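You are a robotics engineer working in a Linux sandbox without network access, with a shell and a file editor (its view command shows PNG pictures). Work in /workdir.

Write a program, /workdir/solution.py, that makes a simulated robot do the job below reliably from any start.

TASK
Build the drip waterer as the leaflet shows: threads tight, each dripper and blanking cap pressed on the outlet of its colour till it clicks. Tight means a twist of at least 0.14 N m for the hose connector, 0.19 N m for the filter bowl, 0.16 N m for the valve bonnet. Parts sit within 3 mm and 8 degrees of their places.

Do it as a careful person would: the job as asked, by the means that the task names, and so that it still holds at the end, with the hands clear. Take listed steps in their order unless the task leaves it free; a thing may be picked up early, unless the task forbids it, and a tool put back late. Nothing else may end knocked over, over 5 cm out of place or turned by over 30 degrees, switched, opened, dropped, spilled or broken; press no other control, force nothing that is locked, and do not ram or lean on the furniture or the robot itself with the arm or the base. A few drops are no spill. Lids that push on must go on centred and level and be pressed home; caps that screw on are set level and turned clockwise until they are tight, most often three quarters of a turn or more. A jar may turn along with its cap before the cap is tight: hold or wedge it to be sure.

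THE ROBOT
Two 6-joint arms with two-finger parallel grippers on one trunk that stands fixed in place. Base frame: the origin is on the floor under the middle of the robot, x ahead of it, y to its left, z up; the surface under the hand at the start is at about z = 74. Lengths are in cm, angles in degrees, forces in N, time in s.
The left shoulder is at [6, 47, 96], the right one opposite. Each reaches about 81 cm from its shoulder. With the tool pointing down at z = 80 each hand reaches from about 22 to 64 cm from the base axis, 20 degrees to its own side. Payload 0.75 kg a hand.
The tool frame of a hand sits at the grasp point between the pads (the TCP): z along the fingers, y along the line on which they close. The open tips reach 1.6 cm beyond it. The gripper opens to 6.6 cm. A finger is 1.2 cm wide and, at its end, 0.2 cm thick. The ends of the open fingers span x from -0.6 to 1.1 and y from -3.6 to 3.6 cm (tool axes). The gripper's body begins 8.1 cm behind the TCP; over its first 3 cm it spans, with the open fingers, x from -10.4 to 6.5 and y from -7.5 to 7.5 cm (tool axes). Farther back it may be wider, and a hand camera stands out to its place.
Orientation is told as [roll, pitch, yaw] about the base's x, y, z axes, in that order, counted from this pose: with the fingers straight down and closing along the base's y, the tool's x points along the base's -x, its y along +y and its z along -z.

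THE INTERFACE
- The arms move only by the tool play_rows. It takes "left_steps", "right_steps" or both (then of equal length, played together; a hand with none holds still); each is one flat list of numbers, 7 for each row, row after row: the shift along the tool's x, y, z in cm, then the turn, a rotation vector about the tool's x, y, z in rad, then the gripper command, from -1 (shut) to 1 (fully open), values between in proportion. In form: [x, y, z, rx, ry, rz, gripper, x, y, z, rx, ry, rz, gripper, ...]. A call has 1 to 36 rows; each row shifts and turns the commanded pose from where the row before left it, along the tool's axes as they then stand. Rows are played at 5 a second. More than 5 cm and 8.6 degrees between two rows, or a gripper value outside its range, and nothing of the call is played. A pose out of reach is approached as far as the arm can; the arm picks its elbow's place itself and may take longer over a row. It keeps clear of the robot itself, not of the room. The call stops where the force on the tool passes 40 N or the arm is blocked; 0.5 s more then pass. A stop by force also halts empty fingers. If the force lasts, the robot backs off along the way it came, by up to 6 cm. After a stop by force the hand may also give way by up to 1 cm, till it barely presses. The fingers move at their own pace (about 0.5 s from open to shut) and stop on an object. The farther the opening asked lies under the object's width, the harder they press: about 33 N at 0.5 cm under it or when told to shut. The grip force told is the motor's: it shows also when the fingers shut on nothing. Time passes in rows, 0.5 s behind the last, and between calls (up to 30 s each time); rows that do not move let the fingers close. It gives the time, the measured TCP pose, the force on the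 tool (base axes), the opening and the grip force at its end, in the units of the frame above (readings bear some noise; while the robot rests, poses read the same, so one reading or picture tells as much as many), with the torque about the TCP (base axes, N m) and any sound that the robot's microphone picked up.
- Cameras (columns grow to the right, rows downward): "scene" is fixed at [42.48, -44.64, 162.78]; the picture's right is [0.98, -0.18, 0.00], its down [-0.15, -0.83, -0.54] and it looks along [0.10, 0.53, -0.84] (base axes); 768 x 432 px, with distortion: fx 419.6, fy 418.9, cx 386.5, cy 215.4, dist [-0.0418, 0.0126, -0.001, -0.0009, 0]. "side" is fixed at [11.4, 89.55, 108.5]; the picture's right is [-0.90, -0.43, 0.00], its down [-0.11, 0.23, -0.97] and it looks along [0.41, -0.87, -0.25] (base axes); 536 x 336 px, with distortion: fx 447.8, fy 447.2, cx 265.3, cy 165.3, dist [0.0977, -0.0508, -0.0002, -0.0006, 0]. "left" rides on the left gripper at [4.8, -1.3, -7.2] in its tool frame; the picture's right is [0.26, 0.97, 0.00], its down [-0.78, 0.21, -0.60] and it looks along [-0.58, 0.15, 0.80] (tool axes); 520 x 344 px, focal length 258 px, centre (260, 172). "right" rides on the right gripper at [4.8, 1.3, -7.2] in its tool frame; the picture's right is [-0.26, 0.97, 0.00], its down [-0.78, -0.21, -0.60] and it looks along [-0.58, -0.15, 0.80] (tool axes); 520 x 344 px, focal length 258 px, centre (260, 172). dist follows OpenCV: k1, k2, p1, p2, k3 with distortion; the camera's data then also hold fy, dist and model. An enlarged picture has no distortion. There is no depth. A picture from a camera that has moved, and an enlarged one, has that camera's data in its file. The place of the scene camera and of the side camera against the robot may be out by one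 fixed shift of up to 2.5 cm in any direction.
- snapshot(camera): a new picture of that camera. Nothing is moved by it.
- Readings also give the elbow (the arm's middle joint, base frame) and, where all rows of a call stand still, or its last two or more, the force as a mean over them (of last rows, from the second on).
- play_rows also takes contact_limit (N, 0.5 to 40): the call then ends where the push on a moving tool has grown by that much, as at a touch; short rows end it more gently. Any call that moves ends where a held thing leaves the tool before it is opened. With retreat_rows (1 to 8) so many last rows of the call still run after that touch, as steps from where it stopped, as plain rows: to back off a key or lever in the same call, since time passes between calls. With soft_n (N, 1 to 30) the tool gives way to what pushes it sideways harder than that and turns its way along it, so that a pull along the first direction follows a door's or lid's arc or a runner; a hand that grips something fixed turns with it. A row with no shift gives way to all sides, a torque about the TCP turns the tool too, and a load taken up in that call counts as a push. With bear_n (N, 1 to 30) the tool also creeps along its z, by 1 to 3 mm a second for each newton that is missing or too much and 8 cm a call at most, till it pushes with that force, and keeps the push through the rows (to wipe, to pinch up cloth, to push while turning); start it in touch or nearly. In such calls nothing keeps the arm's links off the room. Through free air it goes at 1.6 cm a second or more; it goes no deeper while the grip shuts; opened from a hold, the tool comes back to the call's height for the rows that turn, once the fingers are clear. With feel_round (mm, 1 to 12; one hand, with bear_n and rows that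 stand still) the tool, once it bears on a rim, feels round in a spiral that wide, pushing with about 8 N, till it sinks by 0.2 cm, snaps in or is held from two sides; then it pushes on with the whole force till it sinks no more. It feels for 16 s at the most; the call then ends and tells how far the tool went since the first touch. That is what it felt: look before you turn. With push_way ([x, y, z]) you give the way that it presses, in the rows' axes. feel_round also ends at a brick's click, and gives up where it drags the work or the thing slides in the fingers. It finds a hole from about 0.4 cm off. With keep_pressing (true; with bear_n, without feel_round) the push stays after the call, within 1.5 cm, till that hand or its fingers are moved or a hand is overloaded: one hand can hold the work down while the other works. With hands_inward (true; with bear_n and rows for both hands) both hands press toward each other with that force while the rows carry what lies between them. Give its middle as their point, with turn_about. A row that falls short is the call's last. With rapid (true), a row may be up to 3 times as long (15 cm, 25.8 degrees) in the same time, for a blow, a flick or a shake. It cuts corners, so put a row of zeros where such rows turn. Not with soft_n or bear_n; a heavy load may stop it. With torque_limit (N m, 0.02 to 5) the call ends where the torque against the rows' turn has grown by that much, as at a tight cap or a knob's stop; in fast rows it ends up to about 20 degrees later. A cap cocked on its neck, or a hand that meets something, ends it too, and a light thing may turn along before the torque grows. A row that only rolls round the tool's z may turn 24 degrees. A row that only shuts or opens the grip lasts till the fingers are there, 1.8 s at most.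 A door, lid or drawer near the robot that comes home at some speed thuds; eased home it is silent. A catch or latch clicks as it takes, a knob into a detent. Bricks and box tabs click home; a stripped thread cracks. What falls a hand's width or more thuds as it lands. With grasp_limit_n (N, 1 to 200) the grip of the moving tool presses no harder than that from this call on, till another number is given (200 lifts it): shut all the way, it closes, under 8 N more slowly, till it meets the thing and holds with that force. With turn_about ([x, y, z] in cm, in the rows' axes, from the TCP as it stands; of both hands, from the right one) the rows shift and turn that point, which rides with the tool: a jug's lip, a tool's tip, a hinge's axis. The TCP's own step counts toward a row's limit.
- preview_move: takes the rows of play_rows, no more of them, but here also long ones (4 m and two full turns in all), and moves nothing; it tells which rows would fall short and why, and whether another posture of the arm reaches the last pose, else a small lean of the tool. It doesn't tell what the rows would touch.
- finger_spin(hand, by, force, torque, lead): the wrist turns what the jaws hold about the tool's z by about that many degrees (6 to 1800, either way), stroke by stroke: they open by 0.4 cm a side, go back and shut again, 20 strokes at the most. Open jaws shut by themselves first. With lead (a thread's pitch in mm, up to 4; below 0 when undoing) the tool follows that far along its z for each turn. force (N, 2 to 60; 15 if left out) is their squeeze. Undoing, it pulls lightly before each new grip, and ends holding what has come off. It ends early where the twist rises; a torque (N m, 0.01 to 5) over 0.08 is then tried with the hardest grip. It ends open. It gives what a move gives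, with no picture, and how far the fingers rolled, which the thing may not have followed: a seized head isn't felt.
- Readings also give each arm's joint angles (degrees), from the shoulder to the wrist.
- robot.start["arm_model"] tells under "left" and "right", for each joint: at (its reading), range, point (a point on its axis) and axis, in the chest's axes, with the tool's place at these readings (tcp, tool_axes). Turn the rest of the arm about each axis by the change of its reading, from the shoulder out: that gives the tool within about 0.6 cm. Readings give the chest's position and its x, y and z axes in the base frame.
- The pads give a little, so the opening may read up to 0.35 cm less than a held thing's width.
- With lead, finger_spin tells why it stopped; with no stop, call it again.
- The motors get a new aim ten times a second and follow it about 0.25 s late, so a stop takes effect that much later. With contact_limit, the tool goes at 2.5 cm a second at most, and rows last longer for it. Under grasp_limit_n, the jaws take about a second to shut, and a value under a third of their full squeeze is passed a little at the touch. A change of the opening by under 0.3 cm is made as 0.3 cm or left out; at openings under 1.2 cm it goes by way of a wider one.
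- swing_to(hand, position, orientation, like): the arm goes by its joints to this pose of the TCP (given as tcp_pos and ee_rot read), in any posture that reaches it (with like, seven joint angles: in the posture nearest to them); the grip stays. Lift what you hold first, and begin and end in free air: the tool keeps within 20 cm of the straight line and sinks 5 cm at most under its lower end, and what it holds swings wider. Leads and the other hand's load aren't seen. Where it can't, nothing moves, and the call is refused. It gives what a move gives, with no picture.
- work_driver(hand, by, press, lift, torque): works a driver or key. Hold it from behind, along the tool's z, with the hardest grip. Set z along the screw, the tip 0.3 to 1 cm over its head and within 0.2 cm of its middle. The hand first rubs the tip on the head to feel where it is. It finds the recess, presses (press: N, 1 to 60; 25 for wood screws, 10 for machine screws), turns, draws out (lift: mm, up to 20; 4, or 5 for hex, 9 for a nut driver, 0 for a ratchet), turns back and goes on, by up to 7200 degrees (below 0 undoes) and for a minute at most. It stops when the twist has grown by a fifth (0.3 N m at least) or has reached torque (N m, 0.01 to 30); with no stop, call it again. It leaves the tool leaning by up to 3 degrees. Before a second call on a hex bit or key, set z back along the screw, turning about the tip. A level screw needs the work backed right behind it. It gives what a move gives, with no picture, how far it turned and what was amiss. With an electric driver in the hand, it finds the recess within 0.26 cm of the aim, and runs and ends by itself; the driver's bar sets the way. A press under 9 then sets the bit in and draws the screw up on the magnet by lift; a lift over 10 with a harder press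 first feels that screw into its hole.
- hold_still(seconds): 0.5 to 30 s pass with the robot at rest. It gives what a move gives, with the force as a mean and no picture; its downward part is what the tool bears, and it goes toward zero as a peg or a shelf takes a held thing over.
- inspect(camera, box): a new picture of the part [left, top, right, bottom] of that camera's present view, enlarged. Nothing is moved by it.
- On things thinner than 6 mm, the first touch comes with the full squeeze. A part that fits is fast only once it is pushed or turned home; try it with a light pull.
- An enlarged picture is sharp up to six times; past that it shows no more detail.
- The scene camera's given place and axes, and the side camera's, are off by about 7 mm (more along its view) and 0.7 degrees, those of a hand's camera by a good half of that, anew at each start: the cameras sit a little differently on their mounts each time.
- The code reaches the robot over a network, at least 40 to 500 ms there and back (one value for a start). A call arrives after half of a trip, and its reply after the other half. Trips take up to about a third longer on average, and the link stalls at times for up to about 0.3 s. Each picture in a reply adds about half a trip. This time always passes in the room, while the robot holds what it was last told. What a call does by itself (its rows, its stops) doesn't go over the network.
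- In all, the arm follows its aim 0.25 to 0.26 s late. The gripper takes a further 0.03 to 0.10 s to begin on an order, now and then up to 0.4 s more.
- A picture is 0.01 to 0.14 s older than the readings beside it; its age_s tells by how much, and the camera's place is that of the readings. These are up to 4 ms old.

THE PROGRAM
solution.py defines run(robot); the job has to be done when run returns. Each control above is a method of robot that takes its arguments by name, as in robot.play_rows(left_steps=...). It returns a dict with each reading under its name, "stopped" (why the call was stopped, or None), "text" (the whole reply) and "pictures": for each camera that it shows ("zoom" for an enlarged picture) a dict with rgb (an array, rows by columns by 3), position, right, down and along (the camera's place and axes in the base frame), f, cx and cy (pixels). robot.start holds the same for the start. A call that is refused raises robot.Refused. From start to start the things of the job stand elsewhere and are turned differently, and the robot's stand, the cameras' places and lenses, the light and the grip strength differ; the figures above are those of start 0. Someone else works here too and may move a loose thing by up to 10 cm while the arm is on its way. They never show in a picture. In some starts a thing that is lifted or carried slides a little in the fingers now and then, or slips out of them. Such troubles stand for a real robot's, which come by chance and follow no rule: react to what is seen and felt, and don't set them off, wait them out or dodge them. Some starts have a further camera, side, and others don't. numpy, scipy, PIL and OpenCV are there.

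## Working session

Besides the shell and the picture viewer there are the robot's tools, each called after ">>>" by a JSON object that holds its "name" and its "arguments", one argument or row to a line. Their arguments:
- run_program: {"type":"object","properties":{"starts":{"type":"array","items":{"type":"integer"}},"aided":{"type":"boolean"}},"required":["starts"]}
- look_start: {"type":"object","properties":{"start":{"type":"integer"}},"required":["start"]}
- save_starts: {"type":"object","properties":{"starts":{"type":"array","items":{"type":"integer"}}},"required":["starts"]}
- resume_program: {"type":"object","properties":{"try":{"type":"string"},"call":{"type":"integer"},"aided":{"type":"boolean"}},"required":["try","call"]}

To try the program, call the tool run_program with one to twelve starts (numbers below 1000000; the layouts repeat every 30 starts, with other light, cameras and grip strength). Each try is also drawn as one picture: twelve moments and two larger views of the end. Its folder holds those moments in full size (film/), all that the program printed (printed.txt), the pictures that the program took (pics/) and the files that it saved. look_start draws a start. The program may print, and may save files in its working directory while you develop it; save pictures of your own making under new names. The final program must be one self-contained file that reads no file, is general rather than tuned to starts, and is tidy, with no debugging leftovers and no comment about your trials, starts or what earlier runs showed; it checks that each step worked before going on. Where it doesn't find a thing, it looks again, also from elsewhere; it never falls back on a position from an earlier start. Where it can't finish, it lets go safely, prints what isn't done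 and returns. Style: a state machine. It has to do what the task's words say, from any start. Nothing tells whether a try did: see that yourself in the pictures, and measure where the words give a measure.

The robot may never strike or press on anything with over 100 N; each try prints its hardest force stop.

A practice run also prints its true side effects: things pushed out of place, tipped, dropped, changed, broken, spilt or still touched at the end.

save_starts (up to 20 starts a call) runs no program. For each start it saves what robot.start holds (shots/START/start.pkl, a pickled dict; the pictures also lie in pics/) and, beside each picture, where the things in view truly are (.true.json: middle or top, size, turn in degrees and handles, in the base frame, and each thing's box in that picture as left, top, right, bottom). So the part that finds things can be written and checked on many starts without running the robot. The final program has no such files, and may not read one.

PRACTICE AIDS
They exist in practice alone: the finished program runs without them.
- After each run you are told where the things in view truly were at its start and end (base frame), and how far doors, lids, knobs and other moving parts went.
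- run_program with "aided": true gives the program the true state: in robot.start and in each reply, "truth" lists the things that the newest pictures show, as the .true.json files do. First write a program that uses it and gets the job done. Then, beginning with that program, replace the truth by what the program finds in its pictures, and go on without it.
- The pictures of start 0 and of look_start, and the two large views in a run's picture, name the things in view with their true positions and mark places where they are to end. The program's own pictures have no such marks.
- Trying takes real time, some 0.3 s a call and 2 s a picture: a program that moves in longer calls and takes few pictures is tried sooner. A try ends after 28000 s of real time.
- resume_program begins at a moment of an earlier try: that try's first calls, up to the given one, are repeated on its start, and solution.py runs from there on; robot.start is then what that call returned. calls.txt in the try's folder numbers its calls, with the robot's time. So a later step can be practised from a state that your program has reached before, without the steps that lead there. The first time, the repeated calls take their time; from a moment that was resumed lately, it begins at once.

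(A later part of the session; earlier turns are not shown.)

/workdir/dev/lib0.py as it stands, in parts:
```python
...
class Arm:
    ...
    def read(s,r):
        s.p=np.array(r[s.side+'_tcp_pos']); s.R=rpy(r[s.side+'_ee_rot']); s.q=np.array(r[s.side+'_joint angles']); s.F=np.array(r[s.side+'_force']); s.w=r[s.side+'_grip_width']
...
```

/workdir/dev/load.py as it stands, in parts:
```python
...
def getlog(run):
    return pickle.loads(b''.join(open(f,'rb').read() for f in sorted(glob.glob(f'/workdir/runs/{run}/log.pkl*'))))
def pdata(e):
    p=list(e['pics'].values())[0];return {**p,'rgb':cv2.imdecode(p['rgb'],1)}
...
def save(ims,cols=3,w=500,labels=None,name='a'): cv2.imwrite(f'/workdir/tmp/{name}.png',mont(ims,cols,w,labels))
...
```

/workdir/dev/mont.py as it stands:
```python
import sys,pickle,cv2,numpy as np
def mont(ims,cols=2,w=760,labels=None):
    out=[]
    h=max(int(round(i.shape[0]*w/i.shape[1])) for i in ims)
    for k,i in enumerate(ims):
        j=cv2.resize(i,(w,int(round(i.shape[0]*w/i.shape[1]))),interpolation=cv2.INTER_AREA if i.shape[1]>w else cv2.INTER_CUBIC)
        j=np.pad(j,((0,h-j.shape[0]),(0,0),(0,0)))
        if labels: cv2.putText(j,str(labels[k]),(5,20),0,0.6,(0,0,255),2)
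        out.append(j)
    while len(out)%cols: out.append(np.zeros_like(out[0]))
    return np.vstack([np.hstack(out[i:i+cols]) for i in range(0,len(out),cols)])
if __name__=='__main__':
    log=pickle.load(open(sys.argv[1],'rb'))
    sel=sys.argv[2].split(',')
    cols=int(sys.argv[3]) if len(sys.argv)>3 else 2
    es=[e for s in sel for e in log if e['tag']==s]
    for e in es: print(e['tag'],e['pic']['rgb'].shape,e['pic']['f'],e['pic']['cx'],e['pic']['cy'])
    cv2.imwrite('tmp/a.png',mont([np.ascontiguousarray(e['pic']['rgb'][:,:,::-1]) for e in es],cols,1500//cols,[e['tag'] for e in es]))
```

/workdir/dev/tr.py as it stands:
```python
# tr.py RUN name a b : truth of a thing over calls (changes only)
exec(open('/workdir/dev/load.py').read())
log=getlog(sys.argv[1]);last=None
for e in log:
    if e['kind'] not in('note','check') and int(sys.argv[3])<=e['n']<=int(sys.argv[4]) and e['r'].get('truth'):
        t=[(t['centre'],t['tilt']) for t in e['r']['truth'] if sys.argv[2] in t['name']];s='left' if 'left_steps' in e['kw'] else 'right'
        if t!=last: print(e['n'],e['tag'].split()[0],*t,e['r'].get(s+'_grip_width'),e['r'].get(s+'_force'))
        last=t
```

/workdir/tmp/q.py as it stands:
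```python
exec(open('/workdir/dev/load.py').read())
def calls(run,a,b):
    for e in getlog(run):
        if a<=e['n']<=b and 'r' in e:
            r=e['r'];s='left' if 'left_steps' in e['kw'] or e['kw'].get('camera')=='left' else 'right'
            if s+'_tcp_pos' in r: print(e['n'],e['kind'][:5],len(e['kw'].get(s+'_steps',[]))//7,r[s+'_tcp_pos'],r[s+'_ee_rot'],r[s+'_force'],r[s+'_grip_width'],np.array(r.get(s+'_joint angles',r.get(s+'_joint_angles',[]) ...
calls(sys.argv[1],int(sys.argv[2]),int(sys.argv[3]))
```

>>> {"name": "run_program", "arguments": {
  "starts": [125,177,179,187,175,217,231,239,227,218,222,234],
  "aided": true
}}

```text
start 125: the program ran to its end; ended at 1938 s after 1159 calls; force stops 0; side effects: none; picture: runs/037_start125/film.png
truly, at the start (base frame, cm): drip manifold middle [55.1, 17.4, 77.5], turned -101.0 degrees; filter screen middle [49.0, 54.0, 76.6], turned -68.0 degrees; valve piston middle [55.4, 45.4, 75.7], turned -60.0 degrees; valve spring middle [55.8, 39.5, 75.0], turned -98.0 degrees; filter bowl middle [52.1, 63.6, 77.1], turned -115.0 degrees; valve bonnet middle [60.9, 60.9, 76.5], turned -122.0 degrees; hose connector middle [45.2, 46.5, 76.1], turned -122.0 degrees; blue dripper middle [64.7, -4.9, 75.5], turned -109.0 degrees; yellow dripper middle [38.6, 0.7, 75.5], turned -102.0 degrees; green dripper middle [62.4, -23.6, 75.5], turned -63.0 degrees; red dripper middle [36.7, -6.0, 75.5], turned -91.0 degrees; blanking cap middle [49.8, -3.7, 74.9], turned -76.0 degrees; blanking cap middle [55.6, -20.7, 74.9], turned -110.0 degrees
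truly, at the end (base frame, cm): drip manifold middle [46.2, 8.5, 77.5], turned -91.0 degrees; filter screen middle [46.4, 16.4, 82.4], turned -110.0 degrees; valve piston middle [46.2, 9.7, 81.5], turned -105.0 degrees; valve spring middle [46.1, 9.7, 83.2], turned -132.0 degrees; filter bowl middle [46.4, 16.5, 82.9], turned 177.0 degrees; valve bonnet middle [46.2, 9.7, 82.4], turned 80.0 degrees; hose connector middle [46.6, 23.3, 82.0], turned 166.0 degrees; blue dripper middle [48.7, 3.4, 81.4], turned -79.0 degrees; yellow dripper middle [48.5, -5.8, 81.4], turned -116.0 degrees; green dripper middle [43.4, -1.0, 81.4], turned -16.0 degrees; red dripper middle [43.3, -5.6, 81.4], turned -53.0 degrees; blanking cap middle [48.6, -1.2, 80.7], turned -71.0 degrees; blanking cap middle [43.5, 3.6, 80.7], turned -83.0 degrees
left: 0 {'states': 137, 'surveys': 1, 'moves': 3, 'pulls': 2}

start 177: the program ran to its end; ended at 1970 s after 1162 calls; force stops 0; side effects: none; picture: runs/037_start177/film.png
truly, at the start (base frame, cm): drip manifold middle [54.0, 17.4, 77.5], turned -65.0 degrees; filter screen middle [47.0, 40.7, 76.6], turned -68.0 degrees; valve piston middle [70.4, 29.3, 75.7], turned -90.0 degrees; valve spring middle [54.4, 50.2, 75.0], turned -103.0 degrees; filter bowl middle [45.1, 48.4, 77.1], turned -84.0 degrees; valve bonnet middle [70.5, 59.0, 76.5], turned -125.0 degrees; hose connector middle [62.1, 41.5, 76.1], turned -107.0 degrees; blue dripper middle [66.8, -17.8, 75.5], turned -93.0 degrees; yellow dripper middle [46.5, -5.1, 75.5], turned -100.0 degrees; green dripper middle [44.6, -21.4, 75.5], turned -89.0 degrees; red dripper middle [58.6, -12.7, 75.5], turned -124.0 degrees; blanking cap middle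 [57.9, -7.6, 74.9], turned -101.0 degrees; blanking cap middle [54.6, -27.2, 74.9], turned -59.0 degrees
truly, at the end (base frame, cm): drip manifold middle [44.6, 6.5, 77.5], turned -51.0 degrees; filter screen middle [39.6, 12.8, 82.4], turned -116.0 degrees; valve piston middle [43.8, 7.5, 81.5], turned -126.0 degrees; valve spring middle [43.8, 7.5, 83.2], turned -154.0 degrees; filter bowl middle [39.5, 12.7, 82.9], turned -134.0 degrees; valve bonnet middle [43.8, 7.4, 82.4], turned -178.0 degrees; hose connector middle [35.3, 18.0, 82.0], turned -156.0 degrees; blue dripper middle [49.7, 4.2, 81.4], turned -68.0 degrees; yellow dripper middle [55.5, -2.9, 81.4], turned -112.0 degrees; green dripper middle [48.6, -2.6, 81.4], turned -76.0 degrees; red dripper middle [51.4, -6.2, 81.4], turned -115.0 degrees; blanking cap middle [45.7, 1.0, 80.7], turned -58.0 degrees; blanking cap middle [52.6, 0.7, 80.7], turned -36.0 degrees
left: 0 {'states': 145, 'surveys': 2, 'moves': 2, 'pulls': 4}

start 179: the program ran to its end; ended at 1573 s after 1022 calls; force stops 0; side effects: none; picture: runs/037_start179/film.png
truly, at the start (base frame, cm): drip manifold middle [50.1, 13.5, 77.5], turned -94.0 degrees; filter screen middle [45.6, 44.2, 76.6], turned -103.0 degrees; valve piston middle [61.8, 38.0, 75.7], turned -109.0 degrees; valve spring middle [70.3, 38.3, 75.0], turned -83.0 degrees; filter bowl middle [42.3, 51.9, 77.1], turned -101.0 degrees; valve bonnet middle [72.9, 44.6, 76.5], turned -101.0 degrees; hose connector middle [56.1, 36.2, 76.1], turned -103.0 degrees; blue dripper middle [64.6, -18.4, 75.5], turned -128.0 degrees; yellow dripper middle [43.2, -10.6, 75.5], turned -115.0 degrees; green dripper middle [52.9, -29.8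, 75.5], turned -77.0 degrees; red dripper middle [48.7, -22.6, 75.5], turned -78.0 degrees; blanking cap middle [59.8, -17.8, 74.9], turned -93.0 degrees; blanking cap middle [70.0, -19.0, 74.9], turned -128.0 degrees
truly, at the end (base frame, cm): drip manifold middle [44.2, 10.5, 77.5], turned -91.0 degrees; filter screen middle [44.2, 18.5, 82.4], turned -134.0 degrees; valve piston middle [44.2, 11.7, 81.5], turned -110.0 degrees; valve spring middle [44.2, 11.7, 83.2], turned -117.0 degrees; filter bowl middle [44.3, 18.5, 82.9], turned -134.0 degrees; valve bonnet middle [44.2, 11.7, 82.4], turned -163.0 degrees; hose connector middle [44.4, 25.3, 82.0], turned -159.0 degrees; blue dripper middle [46.7, 5.5, 81.4], turned -90.0 degrees; yellow dripper middle [46.5, -3.7, 81.4], turned -142.0 degrees; green dripper middle [41.4, 1.0, 81.4], turned -49.0 degrees; red dripper middle [41.3, -3.6, 81.4], turned -55.0 degrees; blanking cap middle [46.6, 0.9, 80.7], turned -62.0 degrees
left: 0 {'states': 123, 'surveys': 1, 'pulls': 1}

start 187: the program ran to its end; ended at 2010 s after 1087 calls; force stops 0; side effects: none; picture: runs/037_start187/film.png
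truly, at the start (base frame, cm): drip manifold middle [59.4, 11.0, 77.5], turned -85.0 degrees; filter screen middle [47.9, 38.2, 76.6], turned -81.0 degrees; valve piston middle [69.2, 33.4, 75.7], turned -81.0 degrees; valve spring middle [62.6, 41.4, 75.0], turned -111.0 degrees; filter bowl middle [38.8, 49.5, 77.1], turned -53.0 degrees; valve bonnet middle [46.2, 53.9, 76.5], turned -65.0 degrees; hose connector middle [57.8, 32.7, 76.1], turned -87.0 degrees; blue dripper middle [71.7, -16.4, 75.5], turned -59.0 degrees; yellow dripper middle [41.4, -8.7, 75.5], turned -74.0 degrees; green dripper middle [61.8, -26.9, 75.5], turned -92.0 degrees; red dripper middle [62.3, -20.0, 75.5], turned -111.0 degrees; blanking cap middle [49.5, -14.1, 74.9], turned -74.0 degrees; blanking cap middle [52.7, -23.4, 74.9], turned -122.0 degrees
truly, at the end (base frame, cm): drip manifold middle [44.2, 6.5, 77.5], turned -70.0 degrees; filter screen middle [41.4, 13.9, 82.4], turned -109.0 degrees; valve piston middle [43.8, 7.6, 81.5], turned -143.0 degrees; valve spring middle [43.8, 7.5, 83.2], turned -152.0 degrees; filter bowl middle [41.4, 14.0, 82.9], turned -104.0 degrees; valve bonnet middle [43.8, 7.6, 82.4], turned -128.0 degrees; hose connector middle [39.0, 20.4, 82.0], turned -132.0 degrees; blue dripper middle [48.4, 2.7, 81.4], turned -65.0 degrees; yellow dripper middle [51.6, -5.9, 81.4], turned -75.0 degrees; green dripper middle [45.1, -3.4, 81.4], turned -44.0 degrees; red dripper middle [46.7, -7.7, 81.4], turned -73.0 degrees; blanking cap middle [50.0, -1.6, 80.7], turned -95.0 degrees; blanking cap middle [43.5, 0.9, 80.7], turned -97.0 degrees
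left: 0 {'states': 134, 'surveys': 2, 'moves': 2, 'pulls': 2}

start 175: the program ran to its end; ended at 1904 s after 1061 calls; force stops 0; side effects: none; picture: runs/037_start175/film.png
truly, at the start (base frame, cm): drip manifold middle [49.9, 13.1, 77.5], turned -106.0 degrees; filter screen middle [47.3, 39.6, 76.6], turned -94.0 degrees; valve piston middle [63.0, 38.2, 75.7], turned -118.0 degrees; valve spring middle [55.0, 40.2, 75.0], turned -88.0 degrees; filter bowl middle [39.1, 41.6, 77.1], turned -111.0 degrees; valve bonnet middle [52.1, 49.0, 76.5], turned -117.0 degrees; hose connector middle [55.2, 35.4, 76.1], turned -74.0 degrees; blue dripper middle [45.1, -12.9, 75.5], turned -85.0 degrees; yellow dripper middle [39.5, -15.7, 75.5], turned -89.0 degrees; green dripper middle [47.6, -29.9, 75.5], turned -80.0 degrees; red dripper middle [53.7, -25.9, 75.5], turned -102.0 degrees; blanking cap middle [59.2, -14.2, 74.9], turned -97.0 degrees; blanking cap middle [66.9, -21.6, 74.9], turned -88.0 degrees
truly, at the end (base frame, cm): drip manifold middle [44.6, 11.0, 77.5], turned -102.0 degrees; filter screen middle [35.3, 20.4, 75.4], turned -89.0 degrees; valve piston middle [44.9, 12.1, 81.5], turned -140.0 degrees; valve spring middle [44.9, 12.2, 83.2], turned -37.0 degrees; filter bowl middle [46.3, 18.8, 82.9], turned -127.0 degrees; valve bonnet middle [44.9, 12.2, 82.4], turned -173.0 degrees; hose connector middle [47.6, 25.5, 82.0], turned -129.0 degrees; blue dripper middle [46.2, 5.6, 81.4], turned -71.0 degrees; yellow dripper middle [44.3, -3.4, 81.4], turned -83.0 degrees; green dripper middle [40.1, 2.1, 81.4], turned -49.0 degrees; red dripper middle [39.2, -2.4, 81.4], turned -72.0 degrees; blanking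 cap middle [41.1, 6.6, 80.7], turned -61.0 degrees; blanking cap middle [45.2, 1.1, 80.7], turned -54.0 degrees
left: 0 {'states': 136, 'surveys': 3, 'pulls': 1, 'moves': 1}

start 217: the program ran to its end; ended at 1827 s after 1107 calls; force stops 0; side effects: none; picture: runs/037_start217/film.png
truly, at the start (base frame, cm): drip manifold middle [59.4, 11.0, 77.5], turned -85.0 degrees; filter screen middle [47.9, 38.2, 76.6], turned -81.0 degrees; valve piston middle [69.2, 33.4, 75.7], turned -81.0 degrees; valve spring middle [62.6, 41.4, 75.0], turned -111.0 degrees; filter bowl middle [38.8, 49.5, 77.1], turned -53.0 degrees; valve bonnet middle [46.1, 53.9, 76.5], turned -65.0 degrees; hose connector middle [57.8, 32.7, 76.1], turned -87.0 degrees; blue dripper middle [71.7, -16.3, 75.5], turned -59.0 degrees; yellow dripper middle [41.4, -8.7, 75.5], turned -74.0 degrees; green dripper middle [61.8, -26.9, 75.5], turned -92.0 degrees; red dripper middle [62.3, -20.0, 75.5], turned -111.0 degrees; blanking cap middle [49.5, -14.1, 74.9], turned -74.0 degrees; blanking cap middle [52.7, -23.4, 74.9], turned -122.0 degrees
truly, at the end (base frame, cm): drip manifold middle [43.9, 7.4, 77.5], turned -72.0 degrees; filter screen middle [41.4, 14.9, 82.4], turned -109.0 degrees; valve piston middle [43.6, 8.5, 81.5], turned -149.0 degrees; valve spring middle [43.6, 8.5, 83.2], turned -154.0 degrees; filter bowl middle [41.4, 14.9, 82.9], turned -105.0 degrees; valve bonnet middle [43.6, 8.5, 82.4], turned -132.0 degrees; hose connector middle [39.3, 21.4, 82.0], turned -117.0 degrees; blue dripper middle [48.0, 3.4, 81.4], turned -55.0 degrees; yellow dripper middle [50.9, -5.3, 81.4], turned -76.0 degrees; green dripper middle [44.5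, -2.6, 81.4], turned -45.0 degrees; red dripper middle [45.9, -6.9, 81.4], turned -70.0 degrees; blanking cap middle [43.0, 1.8, 80.7], turned -56.0 degrees; blanking cap middle [49.4, -0.9, 80.7], turned -109.0 degrees
left: 0 {'states': 144, 'surveys': 2, 'moves': 2, 'pulls': 2}

start 231: the program ran to its end; ended at 1945 s after 1066 calls; force stops 0; side effects: none; picture: runs/037_start231/film.png
truly, at the start (base frame, cm): drip manifold middle [58.1, 10.0, 77.5], turned -96.0 degrees; filter screen middle [57.0, 41.5, 76.6], turned -105.0 degrees; valve piston middle [67.6, 34.0, 75.7], turned -108.0 degrees; valve spring middle [59.5, 30.8, 75.0], turned -109.0 degrees; filter bowl middle [54.4, 49.4, 77.1], turned -71.0 degrees; valve bonnet middle [76.9, 52.4, 76.5], turned -111.0 degrees; hose connector middle [44.2, 32.2, 76.1], turned -77.0 degrees; blue dripper middle [49.6, -18.3, 75.5], turned -83.0 degrees; yellow dripper middle [57.2, -16.1, 75.5], turned -96.0 degrees; green dripper middle [48.3, -24.9, 75.5], turned -111.0 degrees; red dripper middle [64.4, -23.5, 75.5], turned -101.0 degrees; blanking cap middle [61.6, -17.3, 74.9], turned -116.0 degrees; blanking cap middle [57.7, -23.0, 74.9], turned -65.0 degrees
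truly, at the end (base frame, cm): drip manifold middle [46.1, 8.5, 77.5], turned -86.0 degrees; filter screen middle [45.5, 16.4, 82.4], turned -135.0 degrees; valve piston middle [46.0, 9.7, 81.5], turned 180.0 degrees; valve spring middle [45.9, 9.7, 83.2], turned -64.0 degrees; filter bowl middle [45.5, 16.5, 82.9], turned -104.0 degrees; valve bonnet middle [46.0, 9.7, 82.4], turned -171.0 degrees; hose connector middle [45.0, 23.3, 82.0], turned -117.0 degrees; blue dripper middle [49.1, 3.8, 81.4], turned -84.0 degrees; yellow dripper middle [49.8, -5.4, 81.4], turned -74.0 degrees; green dripper middle [44.2, -1.2, 81.4], turned -86.0 degrees; red dripper middle [44.6, -5.8, 81.4], turned -55.0 degrees; blanking cap middle [49.4, -0.8, 80.7], turned -69.0 degrees; blanking cap middle [43.9, 3.4, 80.7], turned -39.0 degrees
left: 0 {'states': 128, 'surveys': 1, 'pulls': 2, 'lost': 1}

start 239: the program ran to its end; ended at 1849 s after 1014 calls; force stops 0; side effects: none; picture: runs/037_start239/film.png
truly, at the start (base frame, cm): drip manifold middle [50.1, 13.5, 77.5], turned -94.0 degrees; filter screen middle [45.6, 44.2, 76.6], turned -103.0 degrees; valve piston middle [61.8, 38.0, 75.7], turned -109.0 degrees; valve spring middle [70.3, 38.3, 75.0], turned -83.0 degrees; filter bowl middle [42.3, 51.9, 77.1], turned -101.0 degrees; valve bonnet middle [72.9, 44.6, 76.5], turned -101.0 degrees; hose connector middle [56.1, 36.2, 76.1], turned -103.0 degrees; blue dripper middle [64.6, -18.4, 75.5], turned -128.0 degrees; yellow dripper middle [43.2, -10.6, 75.5], turned -115.0 degrees; green dripper middle [52.9, -29.8, 75.5], turned -77.0 degrees; red dripper middle [48.7, -22.6, 75.5], turned -78.0 degrees; blanking cap middle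 [59.8, -17.8, 74.9], turned -94.0 degrees; blanking cap middle [70.0, -19.0, 74.9], turned -128.0 degrees
truly, at the end (base frame, cm): drip manifold middle [43.9, 10.8, 77.5], turned -89.0 degrees; filter screen middle [43.7, 18.7, 82.4], turned -117.0 degrees; valve piston middle [43.9, 12.0, 81.5], turned -120.0 degrees; valve spring middle [43.9, 11.9, 83.2], turned -144.0 degrees; filter bowl middle [43.8, 18.8, 82.9], turned -151.0 degrees; valve bonnet middle [43.9, 12.0, 82.4], turned -167.0 degrees; hose connector middle [43.6, 25.6, 82.0], turned -174.0 degrees; blue dripper middle [46.6, 5.9, 81.4], turned -88.0 degrees; yellow dripper middle [46.8, -3.3, 81.4], turned -128.0 degrees; green dripper middle [41.5, 1.2, 81.4], turned -43.0 degrees; red dripper middle [41.6, -3.4, 81.4], turned -53.0 degrees; blanking cap middle [41.4, 5.8, 80.7], turned -62.0 degrees; blanking cap middle [46.7, 1.3, 80.7], turned -60.0 degrees
left: 0 {'states': 120, 'surveys': 2, 'pulls': 1}

start 227: the program ran to its end; ended at 1629 s after 1006 calls; force stops 0; side effects: none; picture: runs/037_start227/film.png
truly, at the start (base frame, cm): drip manifold middle [56.7, 9.6, 77.5], turned -98.0 degrees; filter screen middle [41.5, 40.8, 76.6], turned -101.0 degrees; valve piston middle [63.8, 38.2, 75.7], turned -125.0 degrees; valve spring middle [53.3, 39.7, 75.0], turned -115.0 degrees; filter bowl middle [41.6, 52.0, 77.1], turned -104.0 degrees; valve bonnet middle [49.8, 50.8, 76.5], turned -111.0 degrees; hose connector middle [41.0, 25.7, 76.1], turned -92.0 degrees; blue dripper middle [62.9, -12.7, 75.5], turned -78.0 degrees; yellow dripper middle [52.0, -17.6, 75.5], turned -128.0 degrees; green dripper middle [60.2, -24.9, 75.5],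 turned -91.0 degrees; red dripper middle [39.1, -11.5, 75.5], turned -93.0 degrees; blanking cap middle [46.3, -16.0, 74.9], turned -113.0 degrees; blanking cap middle [69.3, -18.0, 74.9], turned -85.0 degrees
truly, at the end (base frame, cm): drip manifold middle [43.1, 10.0, 77.5], turned -85.0 degrees; filter screen middle [42.4, 17.9, 82.4], turned -136.0 degrees; valve piston middle [43.0, 11.2, 81.5], turned -80.0 degrees; valve spring middle [43.0, 11.2, 83.2], turned -153.0 degrees; filter bowl middle [42.4, 18.0, 82.9], turned -142.0 degrees; valve bonnet middle [42.9, 11.2, 82.4], turned -158.0 degrees; hose connector middle [41.8, 24.8, 82.0], turned -100.0 degrees; blue dripper middle [46.1, 5.3, 81.4], turned -58.0 degrees; yellow dripper middle [46.9, -3.9, 81.4], turned -117.0 degrees; green dripper middle [41.3, 0.2, 81.4], turned -41.0 degrees; red dripper middle [41.7, -4.3, 81.4], turned -116.0 degrees; blanking cap middle [40.9, 4.8, 80.7], turned -97.0 degrees; blanking cap middle [46.5, 0.7, 80.7], turned -105.0 degrees
left: 0 {'states': 126, 'surveys': 2, 'moves': 1, 'pulls': 2}

start 218: the program ran to its end; ended at 1633 s after 980 calls; force stops 0; side effects: none; picture: runs/037_start218/film.png
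truly, at the start (base frame, cm): drip manifold middle [56.4, 9.0, 77.5], turned -88.0 degrees; filter screen middle [63.2, 46.2, 76.6], turned -56.0 degrees; valve piston middle [54.9, 35.6, 75.7], turned -73.0 degrees; valve spring middle [45.7, 37.4, 75.0], turned -96.0 degrees; filter bowl middle [37.8, 50.1, 77.1], turned -92.0 degrees; valve bonnet middle [54.7, 53.9, 76.5], turned -115.0 degrees; hose connector middle [43.4, 30.5, 76.1], turned -119.0 degrees; blue dripper middle [44.1, -21.9, 75.5], turned -84.0 degrees; yellow dripper middle [39.2, -4.8, 75.5], turned -104.0 degrees; green dripper middle [52.0, -28.1, 75.5], turned -78.0 degrees; red dripper middle [61.9, -24.9, 75.5], turned -71.0 degrees; blanking cap middle [62.3, -14.7, 74.9], turned -109.0 degrees; blanking cap middle [57.4, -25.6, 74.9], turned -77.0 degrees
truly, at the end (base frame, cm): drip manifold middle [44.6, 7.1, 77.5], turned -68.0 degrees; filter screen middle [41.6, 14.4, 82.4], turned -95.0 degrees; valve piston middle [44.2, 8.2, 81.5], turned -101.0 degrees; valve spring middle [44.2, 8.2, 83.2], turned -126.0 degrees; filter bowl middle [41.6, 14.5, 82.9], turned -147.0 degrees; valve bonnet middle [44.2, 8.2, 82.4], turned -178.0 degrees; hose connector middle [39.1, 20.8, 82.0], turned -149.0 degrees; blue dripper middle [48.9, 3.4, 81.4], turned -49.0 degrees; yellow dripper middle [52.4, -5.1, 81.4], turned -105.0 degrees; green dripper middle [45.8, -2.8, 81.4], turned -53.0 degrees; red dripper middle [47.6, -7.0, 81.4], turned -28.0 degrees; blanking cap middle [50.7, -0.8, 80.7], turned -90.0 degrees; blanking cap middle [44.1, 1.5, 80.7], turned -47.0 degrees
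left: 0 {'states': 118, 'surveys': 1, 'pulls': 2}

start 222: the program ran to its end; ended at 1444 s after 960 calls; force stops 0; side effects: none; picture: runs/037_start222/film.png
truly, at the start (base frame, cm): drip manifold middle [52.3, 8.5, 77.5], turned -80.0 degrees; filter screen middle [44.2, 40.4, 76.6], turned -91.0 degrees; valve piston middle [60.8, 38.7, 75.7], turned -105.0 degrees; valve spring middle [54.7, 41.7, 75.0], turned -122.0 degrees; filter bowl middle [47.0, 50.1, 77.1], turned -51.0 degrees; valve bonnet middle [64.5, 49.2, 76.5], turned -120.0 degrees; hose connector middle [56.8, 33.1, 76.1], turned -75.0 degrees; blue dripper middle [58.5, -21.9, 75.5], turned -90.0 degrees; yellow dripper middle [37.5, -11.5, 75.5], turned -110.0 degrees; green dripper middle [44.1, -22.2, 75.5], turned -122.0 degrees; red dripper middle [53.6, -21.0, 75.5], turned -105.0 degrees; blanking cap middle [58.5, -13.0, 74.9], turned -111.0 degrees; blanking cap middle [68.7, -28.6, 74.9], turned -91.0 degrees
truly, at the end (base frame, cm): drip manifold middle [44.7, 6.5, 77.5], turned -73.0 degrees; filter screen middle [42.4, 14.1, 82.4], turned -120.0 degrees; valve piston middle [44.4, 7.6, 81.5], turned -60.0 degrees; valve spring middle [44.4, 7.6, 83.2], turned -158.0 degrees; filter bowl middle [42.4, 14.1, 82.9], turned -105.0 degrees; valve bonnet middle [44.3, 7.6, 82.4], turned -163.0 degrees; hose connector middle [40.4, 20.6, 82.0], turned -106.0 degrees; blue dripper middle [48.6, 2.4, 81.4], turned -32.0 degrees; yellow dripper middle [51.2, -6.4, 81.4], turned -116.0 degrees; green dripper middle [44.9, -3.5, 81.4], turned -110.0 degrees; red dripper middle [46.3, -7.9, 81.4], turned -78.0 degrees; blanking cap middle [43.6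, 0.9, 80.7], turned -82.0 degrees; blanking cap middle [49.9, -2.0, 80.7], turned -70.0 degrees
left: 0 {'states': 115, 'surveys': 1, 'pulls': 1}

start 234: the program ran to its end; ended at 1746 s after 1098 calls; force stops 0; side effects: none; picture: runs/037_start234/film.png
truly, at the start (base frame, cm): drip manifold middle [54.7, 12.6, 77.5], turned -115.0 degrees; filter screen middle [44.4, 35.8, 76.6], turned -109.0 degrees; valve piston middle [63.3, 34.5, 75.7], turned -72.0 degrees; valve spring middle [68.4, 34.2, 75.0], turned -106.0 degrees; filter bowl middle [63.9, 42.4, 77.1], turned -104.0 degrees; valve bonnet middle [54.3, 48.4, 76.5], turned -65.0 degrees; hose connector middle [56.5, 35.6, 76.1], turned -72.0 degrees; blue dripper middle [54.9, -19.7, 75.5], turned -79.0 degrees; yellow dripper middle [37.3, -8.5, 75.5], turned -92.0 degrees; green dripper middle [47.6, -18.0, 75.5], turned -113.0 degrees; red dripper middle [61.2, -10.7, 75.5], turned -64.0 degrees; blanking cap middle [66.5, -9.5, 74.9], turned -124.0 degrees; blanking cap middle [56.6, -31.7, 74.9], turned -51.0 degrees
truly, at the end (base frame, cm): drip manifold middle [43.9, 11.9, 77.5], turned -108.0 degrees; filter screen middle [46.4, 19.4, 82.4], turned -122.0 degrees; valve piston middle [44.2, 13.0, 81.5], turned -100.0 degrees; valve spring middle [44.2, 13.0, 83.2], turned -150.0 degrees; filter bowl middle [46.4, 19.5, 82.9], turned -138.0 degrees; valve bonnet middle [44.3, 13.0, 82.4], turned -147.0 degrees; hose connector middle [48.6, 25.9, 82.0], turned -135.0 degrees; blue dripper middle [44.8, 6.3, 81.4], turned -57.0 degrees; yellow dripper middle [41.8, -2.4, 81.4], turned -104.0 degrees; green dripper middle [38.4, 3.6, 81.4], turned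 -90.0 degrees; red dripper middle [36.9, -0.8, 81.4], turned -42.0 degrees; blanking cap middle [43.3, 2.0, 80.7], turned -75.0 degrees; blanking cap middle [39.8, 8.0, 80.7], turned -13.0 degrees
left: 0 {'states': 125, 'surveys': 1, 'pulls': 1, 'moves': 1}
```

```bash
cd /workdir; sed -n 1,32p runs/037_start175/trace.txt | cut -c1-330; python3 dev/tr.py 037_start175 "filter screen" 100 330
```

```text
 104  64 calibrate > choose M [50.56 12.77] -106.1 lack 4.4 m169/234 m181/238 m231/296 m221/285 m217/263 m202/250 m179/219 m180/249 m214/292 m169/216 m180/237 m223/296 m116/148 m157/213 m223/294 m171/218 m162/191 m203/249 m112/133 ['blu', 'bla', 'yel', 'bla', 'gre', 'red']
 104  64 choose > survey 
 126  77 survey > choose  +bowl@40,41:1.81 +bonnet@53,48:1.79 +piston@63,37:1.77 +connector@56,35:1.76 +spring@56,39:1.72 +screen@48,39:1.72 / +red@54,-26:1.75 +yellow@40,-15:1.75 +blue@45,-13:1.70 +cap@59,-14:1.70 +green@48,-30:1.64 / / +cap@67,-22:1.77 /
 126  77 choose > pull 
 164  95 pull > relocate  set2:0.04 m111/127 F-13/6
 179 106 relocate > choose M [45.99 10.25] -105.0 lack -0.3 m166/214 m193/246 m121/150
 179 106 choose > approach filter screen -> seat tilt 0 az 0 at [48.24 39.26]
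 191 114 approach > take  / s0.68
 204 120 take > carry w 2.72 held-plan [ 0.07 -0.    0.  ] set2:0.07
 210 123 carry > align 
 219 129 align > insert foot [-0.11  0.01  1.94] inhand [-0.03  0.01  0.05] [ 0.3 -0.5] F [-0.  0.  3.] s0.65 s0.45 s0.44 s0.69 s0.72 s0.71 s0.53 s0.46 m44/53 set2:0.06 s0.70 s0.56 s0.40 s0.73 s0.70 s0.71 s0.49 s0.42 m30/41
 240 145 insert > check  s0.71 s0.61 s0.57 s0.71 s0.71 s0.74 s0.52 s0.42 m12/17
 241 147 check > tick_off  m41/48 s0.71 seen [ 0.08 -0.07  0.07]
 241 147 choose > approach filter bowl -> seat tilt 0 az 0 at [40.01 41.33]
 255 156 approach > take  / s0.84
 272 164 take > carry w 4.61 held-plan [ 0.05 -0.    0.13] set4:0.08
 278 167 carry > align 
 300 179 align > insert foot [-0.06  0.03  4.91] inhand [ 0.01 -0.06  0.16] [0.2 0.3] F [-4.  3. -0.] s0.80 s0.39 s0.47 s0.80 s0.80 s0.79 s0.39 s0.27 m85/107 set2:0.07 s0.81 m62/81 set4:0.04 s0.79 s0.41 s0.41 s0.80 s0.79 s0.78 s0.34 s0.31 m62/78
 319 193 insert > screw  s0.82 m9/9 m9/9
 344 202 screw > check  set4:0.03
 345 204 check > recheck  m52/65 s0.00 seen None
 365 214 recheck > choose  m99/129 s0.00 seen None m28/35 s0.00 seen None m62/70 s0.00 seen None
 365 214 choose > survey 
 370 217 survey > choose  +bowl@35,44:1.68 /
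 370 217 choose > examine 
 413 244 examine > choose  filter bowl 4 views s0.84 tilt 90 h-47 at [35.51 44.61 76.41] truth [([34.6, 44.8, 76.4], 90)]
 413 244 choose > approach filter bowl -> [51. 60.] tilt 54 az -47 at [33.43 46.92]
 443 253 approach > take  / s0.84
 452 257 take > set_down w 4.70 held-plan [-0.05 -0.    0.21] set1:0.01
 480 273 set_down > choose  s0.79 s0.27 s0.25 s0.79 s0.79 s0.78 s0.37 s0.24 s0.86 set2:0.09
 480 273 choose > examine 
 524 301 examine > choose  filter bowl 4 views s0.85 tilt 0 h0 at [50.69 60.22 77.1 ] truth [([49.6, 60.6, 77.1], 0)]
100 relocate ([47.3, 39.6, 76.6], 0) 6.56 [7.5, -6.3, 0.2]
119 take ([47.2, 39.3, 76.6], 0) 2.69 [-0.7, 0.2, 6.4]
120 take ([47.2, 39.4, 78.9], 0) 2.72 [-1.4, 0.8, -5.6]
121 carry ([47.1, 39.5, 91.4], 0) 2.69 [0.1, 0.0, -4.8]
122 carry ([47.3, 18.6, 91.3], 0) 2.69 [-9.8, 7.4, -2.3]
123 carry ([47.3, 18.0, 85.3], 0) 2.69 [1.8, -1.5, 3.4]
124 align ([47.3, 18.0, 85.2], 0) 2.69 [1.7, -1.4, 3.5]
125 align ([47.2, 18.0, 85.2], 0) None None
126 align ([47.6, 18.0, 84.4], 1) 2.69 [-0.4, 1.0, 1.5]
127 align ([47.5, 18.3, 84.4], 0) 2.69 [0.3, 0.0, 2.7]
128 align ([47.4, 18.3, 84.4], 0) 2.69 [-0.4, 0.1, 2.7]
130 insert ([47.4, 18.3, 84.2], 0) 2.69 [1.1, -1.5, 3.4]
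131 insert ([47.4, 18.3, 84.0], 0) 2.69 [0.4, -0.5, 2.9]
133 insert ([47.4, 18.3, 83.8], 0) 2.69 [-1.1, 0.6, 2.8]
134 insert ([47.5, 18.3, 83.6], 0) 2.69 [0.9, 0.2, 2.7]
135 insert ([47.4, 18.3, 83.6], 0) 2.69 [1.5, -0.7, 3.0]
136 insert ([47.4, 18.3, 83.3], 0) 2.69 [2.3, -1.0, 2.6]
137 insert ([47.4, 18.3, 83.1], 0) 2.69 [1.2, -1.4, 2.7]
138 insert ([47.4, 18.3, 82.9], 0) 2.69 [-0.6, 0.9, 2.8]
139 insert ([47.4, 18.3, 82.6], 0) 2.69 [1.5, -1.3, 4.0]
140 insert ([47.4, 18.3, 82.4], 0) 2.69 [-0.2, 1.0, 4.9]
143 insert ([47.4, 18.2, 82.7], 1) 2.69 [-9.0, 5.4, -2.2]
144 insert ([47.4, 18.2, 82.4], 0) 3.58 [0.0, -1.4, 1.3]
192 insert ([35.3, 20.4, 75.4], 90) 5.5 [-1.5, 1.2, -0.6]
```

```bash
cd /workdir; python3 dev/tr.py 037_start175 "filter bowl" 178 204; python3 dev/tr.py 037_start175 "drip manifold" 100 204; python3 tmp/q.py 037_start175 179 197 | cut -c1-150; cat > tmp/q5.py <<'E'
exec(open('/workdir/dev/load.py').read())
log=getlog(sys.argv[1]);ims=[];L=[]
for e in log:
    if e.get('pics') and str(e['n']) in sys.argv[2:]: ims.append(pdata(e)['rgb'][:,:,::-1].copy());L.append('%d %s'%(e['n'],e['tag']))
save(ims,2,600,L)
E
rm -f tmp/a.png; python3 - <<'E'
exec(open('/workdir/dev/load.py').read())
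print([(e['n'],e['tag']) for e in getlog('037_start175') if e.get('pics') and 160<e['n']<216])
E
```

```text
178 align ([47.5, 18.3, 88.7], 0) 4.61 [-4.2, 3.2, -0.2]
180 insert ([47.4, 18.3, 84.9], 0) 4.61 [1.2, -1.6, 2.6]
181 insert ([47.4, 18.4, 84.5], 0) 4.61 [-2.7, 2.1, 2.0]
182 insert ([47.4, 18.3, 84.3], 0) 4.61 [3.1, -1.4, 2.8]
183 insert ([47.4, 18.3, 84.2], 0) 4.61 [1.4, -1.5, 3.4]
184 insert ([47.4, 18.3, 84.1], 0) 4.61 [1.1, -1.6, 3.2]
185 insert ([47.4, 18.3, 83.8], 0) 4.61 [0.8, -1.5, 5.3]
191 insert ([47.5, 18.2, 84.1], 0) 4.61 [-3.5, 2.7, -0.8]
192 insert ([28.1, 38.9, 76.6], 94) 5.5 [-1.5, 1.2, -0.6]
193 insert ([33.9, 44.2, 76.4], 90) 5.5 [-0.9, 0.3, -4.9]
194 screw ([34.6, 44.8, 76.4], 90) 5.82 [-0.1, -0.4, -4.1]
100 relocate ([45.4, 10.5, 77.5], 0) 6.56 [7.5, -6.3, 0.2]
180 play_ 10 [47.66, 18.87, 86.58] [1.1, 3.1, -32.2] [1.2, -1.6, 2.6] 4.61 [34. 37.  0. 71. -1. 74.  2.] 
181 play_ 1 [47.64, 18.88, 86.13] [1.1, 3.4, -32.2] [-2.7, 2.1, 2.0] 4.61 [34. 38.  0. 72. -1. 74.  2.] 
182 play_ 1 [47.67, 18.85, 86.01] [1.1, 3.2, -32.2] [3.1, -1.4, 2.8] 4.61 [34. 38.  0. 72. -1. 74.  2.] 
183 play_ 1 [47.64, 18.87, 85.9] [1.1, 3.1, -32.2] [1.4, -1.5, 3.4] 4.61 [34. 38.  0. 72. -1. 74.  2.] 
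184 play_ 1 [47.64, 18.86, 85.75] [1.1, 3.1, -32.2] [1.1, -1.6, 3.2] 4.61 [34. 38.  0. 72. -1. 73.  2.] 
185 play_ 1 [47.62, 18.83, 85.5] [1.0, 3.1, -32.2] [0.8, -1.5, 5.3] 4.61 [34. 38.  0. 72. -1. 73.  2.] 
186 play_ 1 [47.62, 18.83, 85.49] [1.0, 3.1, -32.2] [0.1, -1.2, 9.5] 4.61 [34. 38.  0. 72. -1. 73.  2.] 
187 play_ 1 [47.63, 18.83, 85.49] [1.0, 3.1, -32.2] [0.2, -0.5, 10.8] 4.61 [34. 38.  0. 72. -1. 73.  2.] 
188 play_ 1 [47.62, 18.83, 85.49] [1.0, 3.1, -32.2] [2.3, -2.7, 10.0] 4.61 [34. 38.  0. 72. -1. 73.  2.] 
189 play_ 1 [47.62, 18.83, 85.49] [1.0, 3.1, -32.2] [2.0, -1.0, 9.0] 4.61 [34. 38.  0. 72. -1. 73.  2.] 
191 play_ 5 [47.75, 18.73, 85.75] [1.0, 3.2, -32.1] [-3.5, 2.7, -0.8] 4.61 [34. 38.  0. 71. -1. 74.  3.] 
192 play_ 2 [47.78, 18.69, 85.77] [1.0, 3.0, -32.1] [-1.5, 1.2, -0.6] 5.5 [34. 38.  0. 71. -1. 74.  3.] 
193 play_ 3 [47.92, 18.57, 89.78] [0.9, 2.8, -32.0] [-0.9, 0.3, -4.9] 5.5 [34. 36.  0. 67. -1. 79.  3.] 
194 play_ 28 [47.78, 18.73, 90.96] [0.4, -3.2, 125.5] [-0.1, -0.4, -4.1] 5.82 [ 34.  35.   0.  67.  -1.  81. 160.] 
195 play_ 9 [47.62, 18.59, 89.42] [0.3, -2.8, 125.4] [1.5, -0.2, 2.9] 5.82 [ 35.  36.   0.  69.  -1.  78. 160.] 
196 play_ 9 [47.93, 18.83, 89.17] [0.4, -3.2, 125.4] [2.6, -0.7, 3.0] 5.82 [ 34.  36.   0.  68.  -1.  79. 160.] 
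197 play_ 9 [47.63, 18.64, 88.96] [0.6, -3.5, 125.8] [-0.5, 0.7, 2.6] 5.82 [ 34.  36.   0.  68.  -1.  78. 160.] 
[(169, 'align filter bowl'), (173, 'align filter bowl'), (179, 'align filter bowl'), (190, 'insert filter bowl'), (204, 'check filter bowl'), (208, 'recheck filter bowl'), (211, 'recheck filter bowl'), (214, 'recheck filter bowl')]
```

```bash
cd /workdir; python3 - <<'E'
exec(open('/workdir/dev/load.py').read())
for e in getlog('037_start175'):
    if 'r' in e and 184<=e['n']<=194:
        print(e['n'],[l[:200] for l in e['r']['text'].split('\n') if not l.startswith(('left_','right_','chest','time','left joints','right joints'))],[(t['name'][-6:],t['centre'],t['yaw'],t['tilt']) for t in e['r'].get('truth',[]) if t['name'] in('filter bowl','filter screen')],e['r']['time_s'],e['r']['left_ft_torque'] if 'left_ft_torque' in e['r'] else '')
E
cat > tmp/q6.py <<'E'
exec(open('/workdir/dev/load.py').read())
import os
for run in sorted(os.listdir('runs')):
    if run[:3] not in sys.argv[1:]: continue
    log=[e for e in getlog(run) if 'r' in e];out=[]
    for name in('filter bowl','valve bonnet','hose connector'):
        L=[e for e in log if e['tag']=='insert '+name and e['kind']=='play_rows']
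        if len(L)<4: continue
        z=lambda e:[t['centre'][2] for t in e['r']['truth'] if t['name']==name][:1]
        if not z(L[-4]): continue
        out.append('%s %s F%2d rise %.2f %s %s'%(name[-4:],z(L[-4])[0],L[-4]['r']['left_force'][2],L[-3]['r']['left_tcp_pos'][2]-L[-4]['r']['left_tcp_pos'][2],z(L[-3])[0],z(L[-1])))
    print(run,' | '.join(out))
E
python3 tmp/q6.py 037 035
```

```text
184 [] [('screen', [47.4, 18.2, 82.4], -116.0, 0), ('r bowl', [47.4, 18.3, 84.1], -137.0, 0)] 308.9 [0.16, 0.19, -0.01]
185 [] [('screen', [47.4, 18.2, 82.4], -116.0, 0), ('r bowl', [47.4, 18.3, 83.8], -137.0, 0)] 310.0 [0.23, 0.22, 0.0]
186 [] [('screen', [47.4, 18.2, 82.4], -116.0, 0), ('r bowl', [47.4, 18.3, 83.8], -137.0, 0)] 311.0 [0.19, 0.3, -0.04]
187 [] [('screen', [47.4, 18.2, 82.4], -116.0, 0), ('r bowl', [47.4, 18.3, 83.8], -137.0, 0)] 312.1 [0.17, 0.34, 0.0]
188 [] [('screen', [47.4, 18.2, 82.4], -116.0, 0), ('r bowl', [47.4, 18.3, 83.8], -137.0, 0)] 313.1 [0.11, 0.3, -0.05]
189 [] [('screen', [47.4, 18.2, 82.4], -116.0, 0), ('r bowl', [47.4, 18.3, 83.8], -137.0, 0)] 314.1 [0.09, 0.32, 0.0]
035_start125 bowl 83.8 F14 rise 0.04 83.8 [83.8]
035_start163 bowl 83.8 F12 rise 0.01 83.8 [83.8] | nnet 83.0 F 7 rise -0.01 83.0 [83.0] | ctor 82.5 F 9 rise 0.04 82.6 [82.5]
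035_start175 bowl 83.8 F13 rise 0.01 83.8 [83.8] | nnet 83.0 F 6 rise -0.01 83.0 [83.0] | ctor 82.5 F 6 rise -0.01 82.5 [82.5]
035_start177 bowl 83.8 F16 rise -0.03 83.8 [83.8]
035_start178 bowl 83.8 F17 rise 0.04 83.9 [83.8] | nnet 83.0 F 5 rise 0.23 83.2 [83.0] | ctor 82.5 F 5 rise 0.00 82.5 [82.5]
035_start179 bowl 83.8 F14 rise 0.00 83.8 [83.8] | nnet 83.0 F13 rise 0.00 83.0 [83.0] | ctor 82.5 F 5 rise 0.00 82.5 [82.5]
035_start184 bowl 83.8 F18 rise 0.00 83.8 [83.8] | nnet 83.0 F 6 rise 0.15 83.1 [83.0] | ctor 82.5 F 5 rise 0.01 82.5 [82.5]
035_start187 bowl 83.8 F16 rise 0.01 83.8 [83.8] | nnet 83.0 F 7 rise 0.00 83.0 [83.0] | ctor 82.5 F 5 rise 0.00 82.5 [82.5]
035_start190 bowl 83.8 F 9 rise 0.02 83.8 [83.8] | nnet 83.1 F-1 rise 0.05 83.0 [83.0] | ctor 82.5 F 4 rise 0.01 82.5 [82.5]
035_start191 bowl 83.8 F 8 rise 0.02 83.8 [83.8] | nnet 83.0 F-1 rise 0.01 83.0 [83.0] | ctor 82.5 F 5 rise 0.02 82.5 [82.5]
035_start198 bowl 83.8 F11 rise 0.16 84.0 [83.8] | nnet 83.0 F14 rise 0.02 83.0 [83.0] | ctor 82.5 F 7 rise 0.02 82.5 [82.5]
035_start204 bowl 83.8 F19 rise 0.05 83.8 [83.8]
037_start125 bowl 83.8 F14 rise 0.15 83.9 [83.8] | nnet 83.0 F 6 rise 0.06 83.0 [83.0] | ctor 82.5 F11 rise 0.16 82.6 [82.5]
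037_start175 bowl 83.8 F10 rise 0.00 83.8 [83.8] | nnet 83.0 F 8 rise 0.00 83.0 [83.0] | ctor 82.5 F 4 rise 0.01 82.5 [82.5]
037_start177 bowl 83.8 F18 rise 0.00 83.8 [83.8] | nnet 83.0 F 7 rise -0.01 83.0 [83.0] | ctor 82.5 F 5 rise -0.01 82.5 [82.5]
037_start179 bowl 83.8 F12 rise 0.00 83.8 [83.8] | nnet 83.0 F 3 rise 0.00 83.0 [83.0] | ctor 82.5 F 5 rise 0.00 82.5 [82.5]
037_start187 bowl 83.8 F12 rise 0.01 83.8 [83.8] | nnet 83.0 F 5 rise 0.03 83.0 [83.0] | ctor 82.5 F 3 rise 0.02 82.5 [82.5]
037_start217 bowl 83.8 F14 rise 0.03 83.8 [83.8] | nnet 83.0 F 8 rise 0.15 83.1 [83.0] | ctor 82.5 F 4 rise 0.01 82.5 [82.5]
037_start218 bowl 83.8 F11 rise 0.04 83.8 [83.8] | nnet 83.0 F 8 rise 0.22 83.2 [83.0] | ctor 82.5 F 6 rise 0.05 82.6 [82.5]
037_start222 bowl 83.8 F13 rise 0.16 84.0 [83.8] | nnet 83.0 F 6 rise 0.01 83.0 [83.0] | ctor 82.5 F 5 rise 0.02 82.5 [82.5]
037_start227 bowl 83.8 F 9 rise 0.02 83.8 [83.8] | nnet 83.0 F 8 rise 0.02 83.0 [83.0] | ctor 82.6 F 2 rise 0.00 82.6 [82.5]
037_start231 bowl 83.8 F 8 rise 0.01 83.8 [83.8] | nnet 83.0 F 7 rise 0.00 83.0 [83.0] | ctor 82.5 F 7 rise 0.01 82.5 [82.5]
037_start234 bowl 83.8 F13 rise 0.05 83.8 [83.8] | nnet 83.0 F-3 rise 0.03 83.0 [83.0] | ctor 82.5 F 8 rise 0.04 82.5 [82.5]
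037_start239 bowl 83.8 F15 rise 0.01 83.8 [83.8] | nnet 83.0 F 0 rise 0.02 83.0 [83.0] | ctor 82.5 F 7 rise 0.01 82.5 [82.5]Traceback (most recent call last):
  File "<stdin>", line 4, in <module>
KeyError: 'time_s'
```

```bash
cd /workdir; cat > tmp/probe.py <<'E'
def run(robot):
    def show(tag, r):
        print(tag, r['left_tcp_pos'], r['left_force'], r['left_grip_width'], [(t['name'][-6:], t['centre'], t['yaw'], t['tilt']) for t in r.get('truth', []) if t['name'] in ('filter bowl', 'filter screen')], [l[:100] for l in r['text'].split('\n') if 'sound' in l or 'stopped' in l])
    show('start', robot.start)
    for k in range(2): show('hold', robot.play_rows(left_steps=[0, 0, 0, 0, 0, 0, -1]))
    show('open', robot.play_rows(left_steps=[0, 0, 0, 0, 0, 0, 2 * 5.51 / 6.6 - 1] * 2, grasp_limit_n=25))
    for k in range(2): show('hold', robot.play_rows(left_steps=[0, 0, 0, 0, 0, 0, 2 * 5.51 / 6.6 - 1]))
E
cp tmp/probe.py solution.py
```

```text
(no output)
```

>>> {"name": "resume_program", "arguments": {
  "try": "037_start175",
  "call": 191,
  "aided": true
}}

```text
start 175: the program ran to its end; ended at 323 s after 5 calls; force stops 0; side effects: none; picture: runs/038_start175/film.png
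truly, at the start (base frame, cm): drip manifold middle [49.9, 13.1, 77.5], turned -106.0 degrees; filter screen middle [47.3, 39.6, 76.6], turned -94.0 degrees; valve piston middle [63.0, 38.2, 75.7], turned -118.0 degrees; valve spring middle [55.0, 40.2, 75.0], turned -88.0 degrees; filter bowl middle [39.1, 41.6, 77.1], turned -111.0 degrees; valve bonnet middle [52.1, 49.0, 76.5], turned -117.0 degrees; hose connector middle [55.2, 35.4, 76.1], turned -74.0 degrees; blue dripper middle [45.1, -12.9, 75.5], turned -85.0 degrees; yellow dripper middle [39.5, -15.7, 75.5], turned -89.0 degrees; green dripper middle [47.6, -29.9, 75.5], turned -80.0 degrees; red dripper middle [53.7, -25.9, 75.5], turned -102.0 degrees; blanking cap middle [59.2, -14.2, 74.9], turned -97.0 degrees; blanking cap middle [66.9, -21.6, 74.9], turned -88.0 degrees
truly, at the end (base frame, cm): drip manifold middle [45.4, 10.5, 77.5], turned -104.0 degrees; filter screen middle [47.4, 18.2, 82.4], turned -116.0 degrees; valve piston middle [63.0, 38.2, 75.7], turned -118.0 degrees; valve spring middle [55.0, 40.2, 75.0], turned -88.0 degrees; filter bowl middle [47.4, 18.3, 83.8], turned -135.0 degrees; valve bonnet middle [52.1, 49.0, 76.5], turned -117.0 degrees; hose connector middle [55.2, 35.4, 76.1], turned -74.0 degrees; blue dripper middle [45.1, -12.9, 75.5], turned -85.0 degrees; yellow dripper middle [39.5, -15.7, 75.5], turned -89.0 degrees; green dripper middle [47.6, -29.9, 75.5], turned -80.0 degrees; red dripper middle [53.7, -25.9, 75.5], turned -102.0 degrees; blanking cap middle [59.2, -14.2, 74.9], turned -97.0 degrees; blanking cap middle [66.9, -21.6, 74.9], turned -88.0 degrees; drip waterer leaflet middle [86.1, -3.8, 87.3], turned -84.0 degrees
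start [47.74, 18.73, 85.76] [-3.0, 2.5, -0.5] 4.61 [('screen', [47.4, 18.2, 82.4], -116.0, 0), ('r bowl', [47.5, 18.2, 84.1], -137.0, 0)] []
hold [47.76, 18.71, 85.78] [-2.7, 3.3, -1.1] 4.61 [('screen', [47.4, 18.2, 82.4], -116.0, 0), ('r bowl', [47.5, 18.2, 84.1], -137.0, 0)] []
hold [47.77, 18.7, 85.8] [-2.8, 2.1, -1.0] 4.61 [('screen', [47.4, 18.2, 82.4], -116.0, 0), ('r bowl', [47.5, 18.2, 84.1], -137.0, 0)] []
open [47.86, 18.63, 85.81] [-0.3, 0.8, -0.1] 5.5 [('screen', [47.4, 18.2, 82.4], -116.0, 0), ('r bowl', [47.4, 18.3, 83.8], -135.0, 0)] []
hold [47.87, 18.62, 85.82] [-1.3, -0.5, -0.3] 5.5 [('screen', [47.4, 18.2, 82.4], -116.0, 0), ('r bowl', [47.4, 18.3, 83.8], -135.0, 0)] []
hold [47.88, 18.61, 85.83] [-0.7, 0.7, 0.4] 5.5 [('screen', [47.4, 18.2, 82.4], -116.0, 0), ('r bowl', [47.4, 18.3, 83.8], -135.0, 0)] []
```

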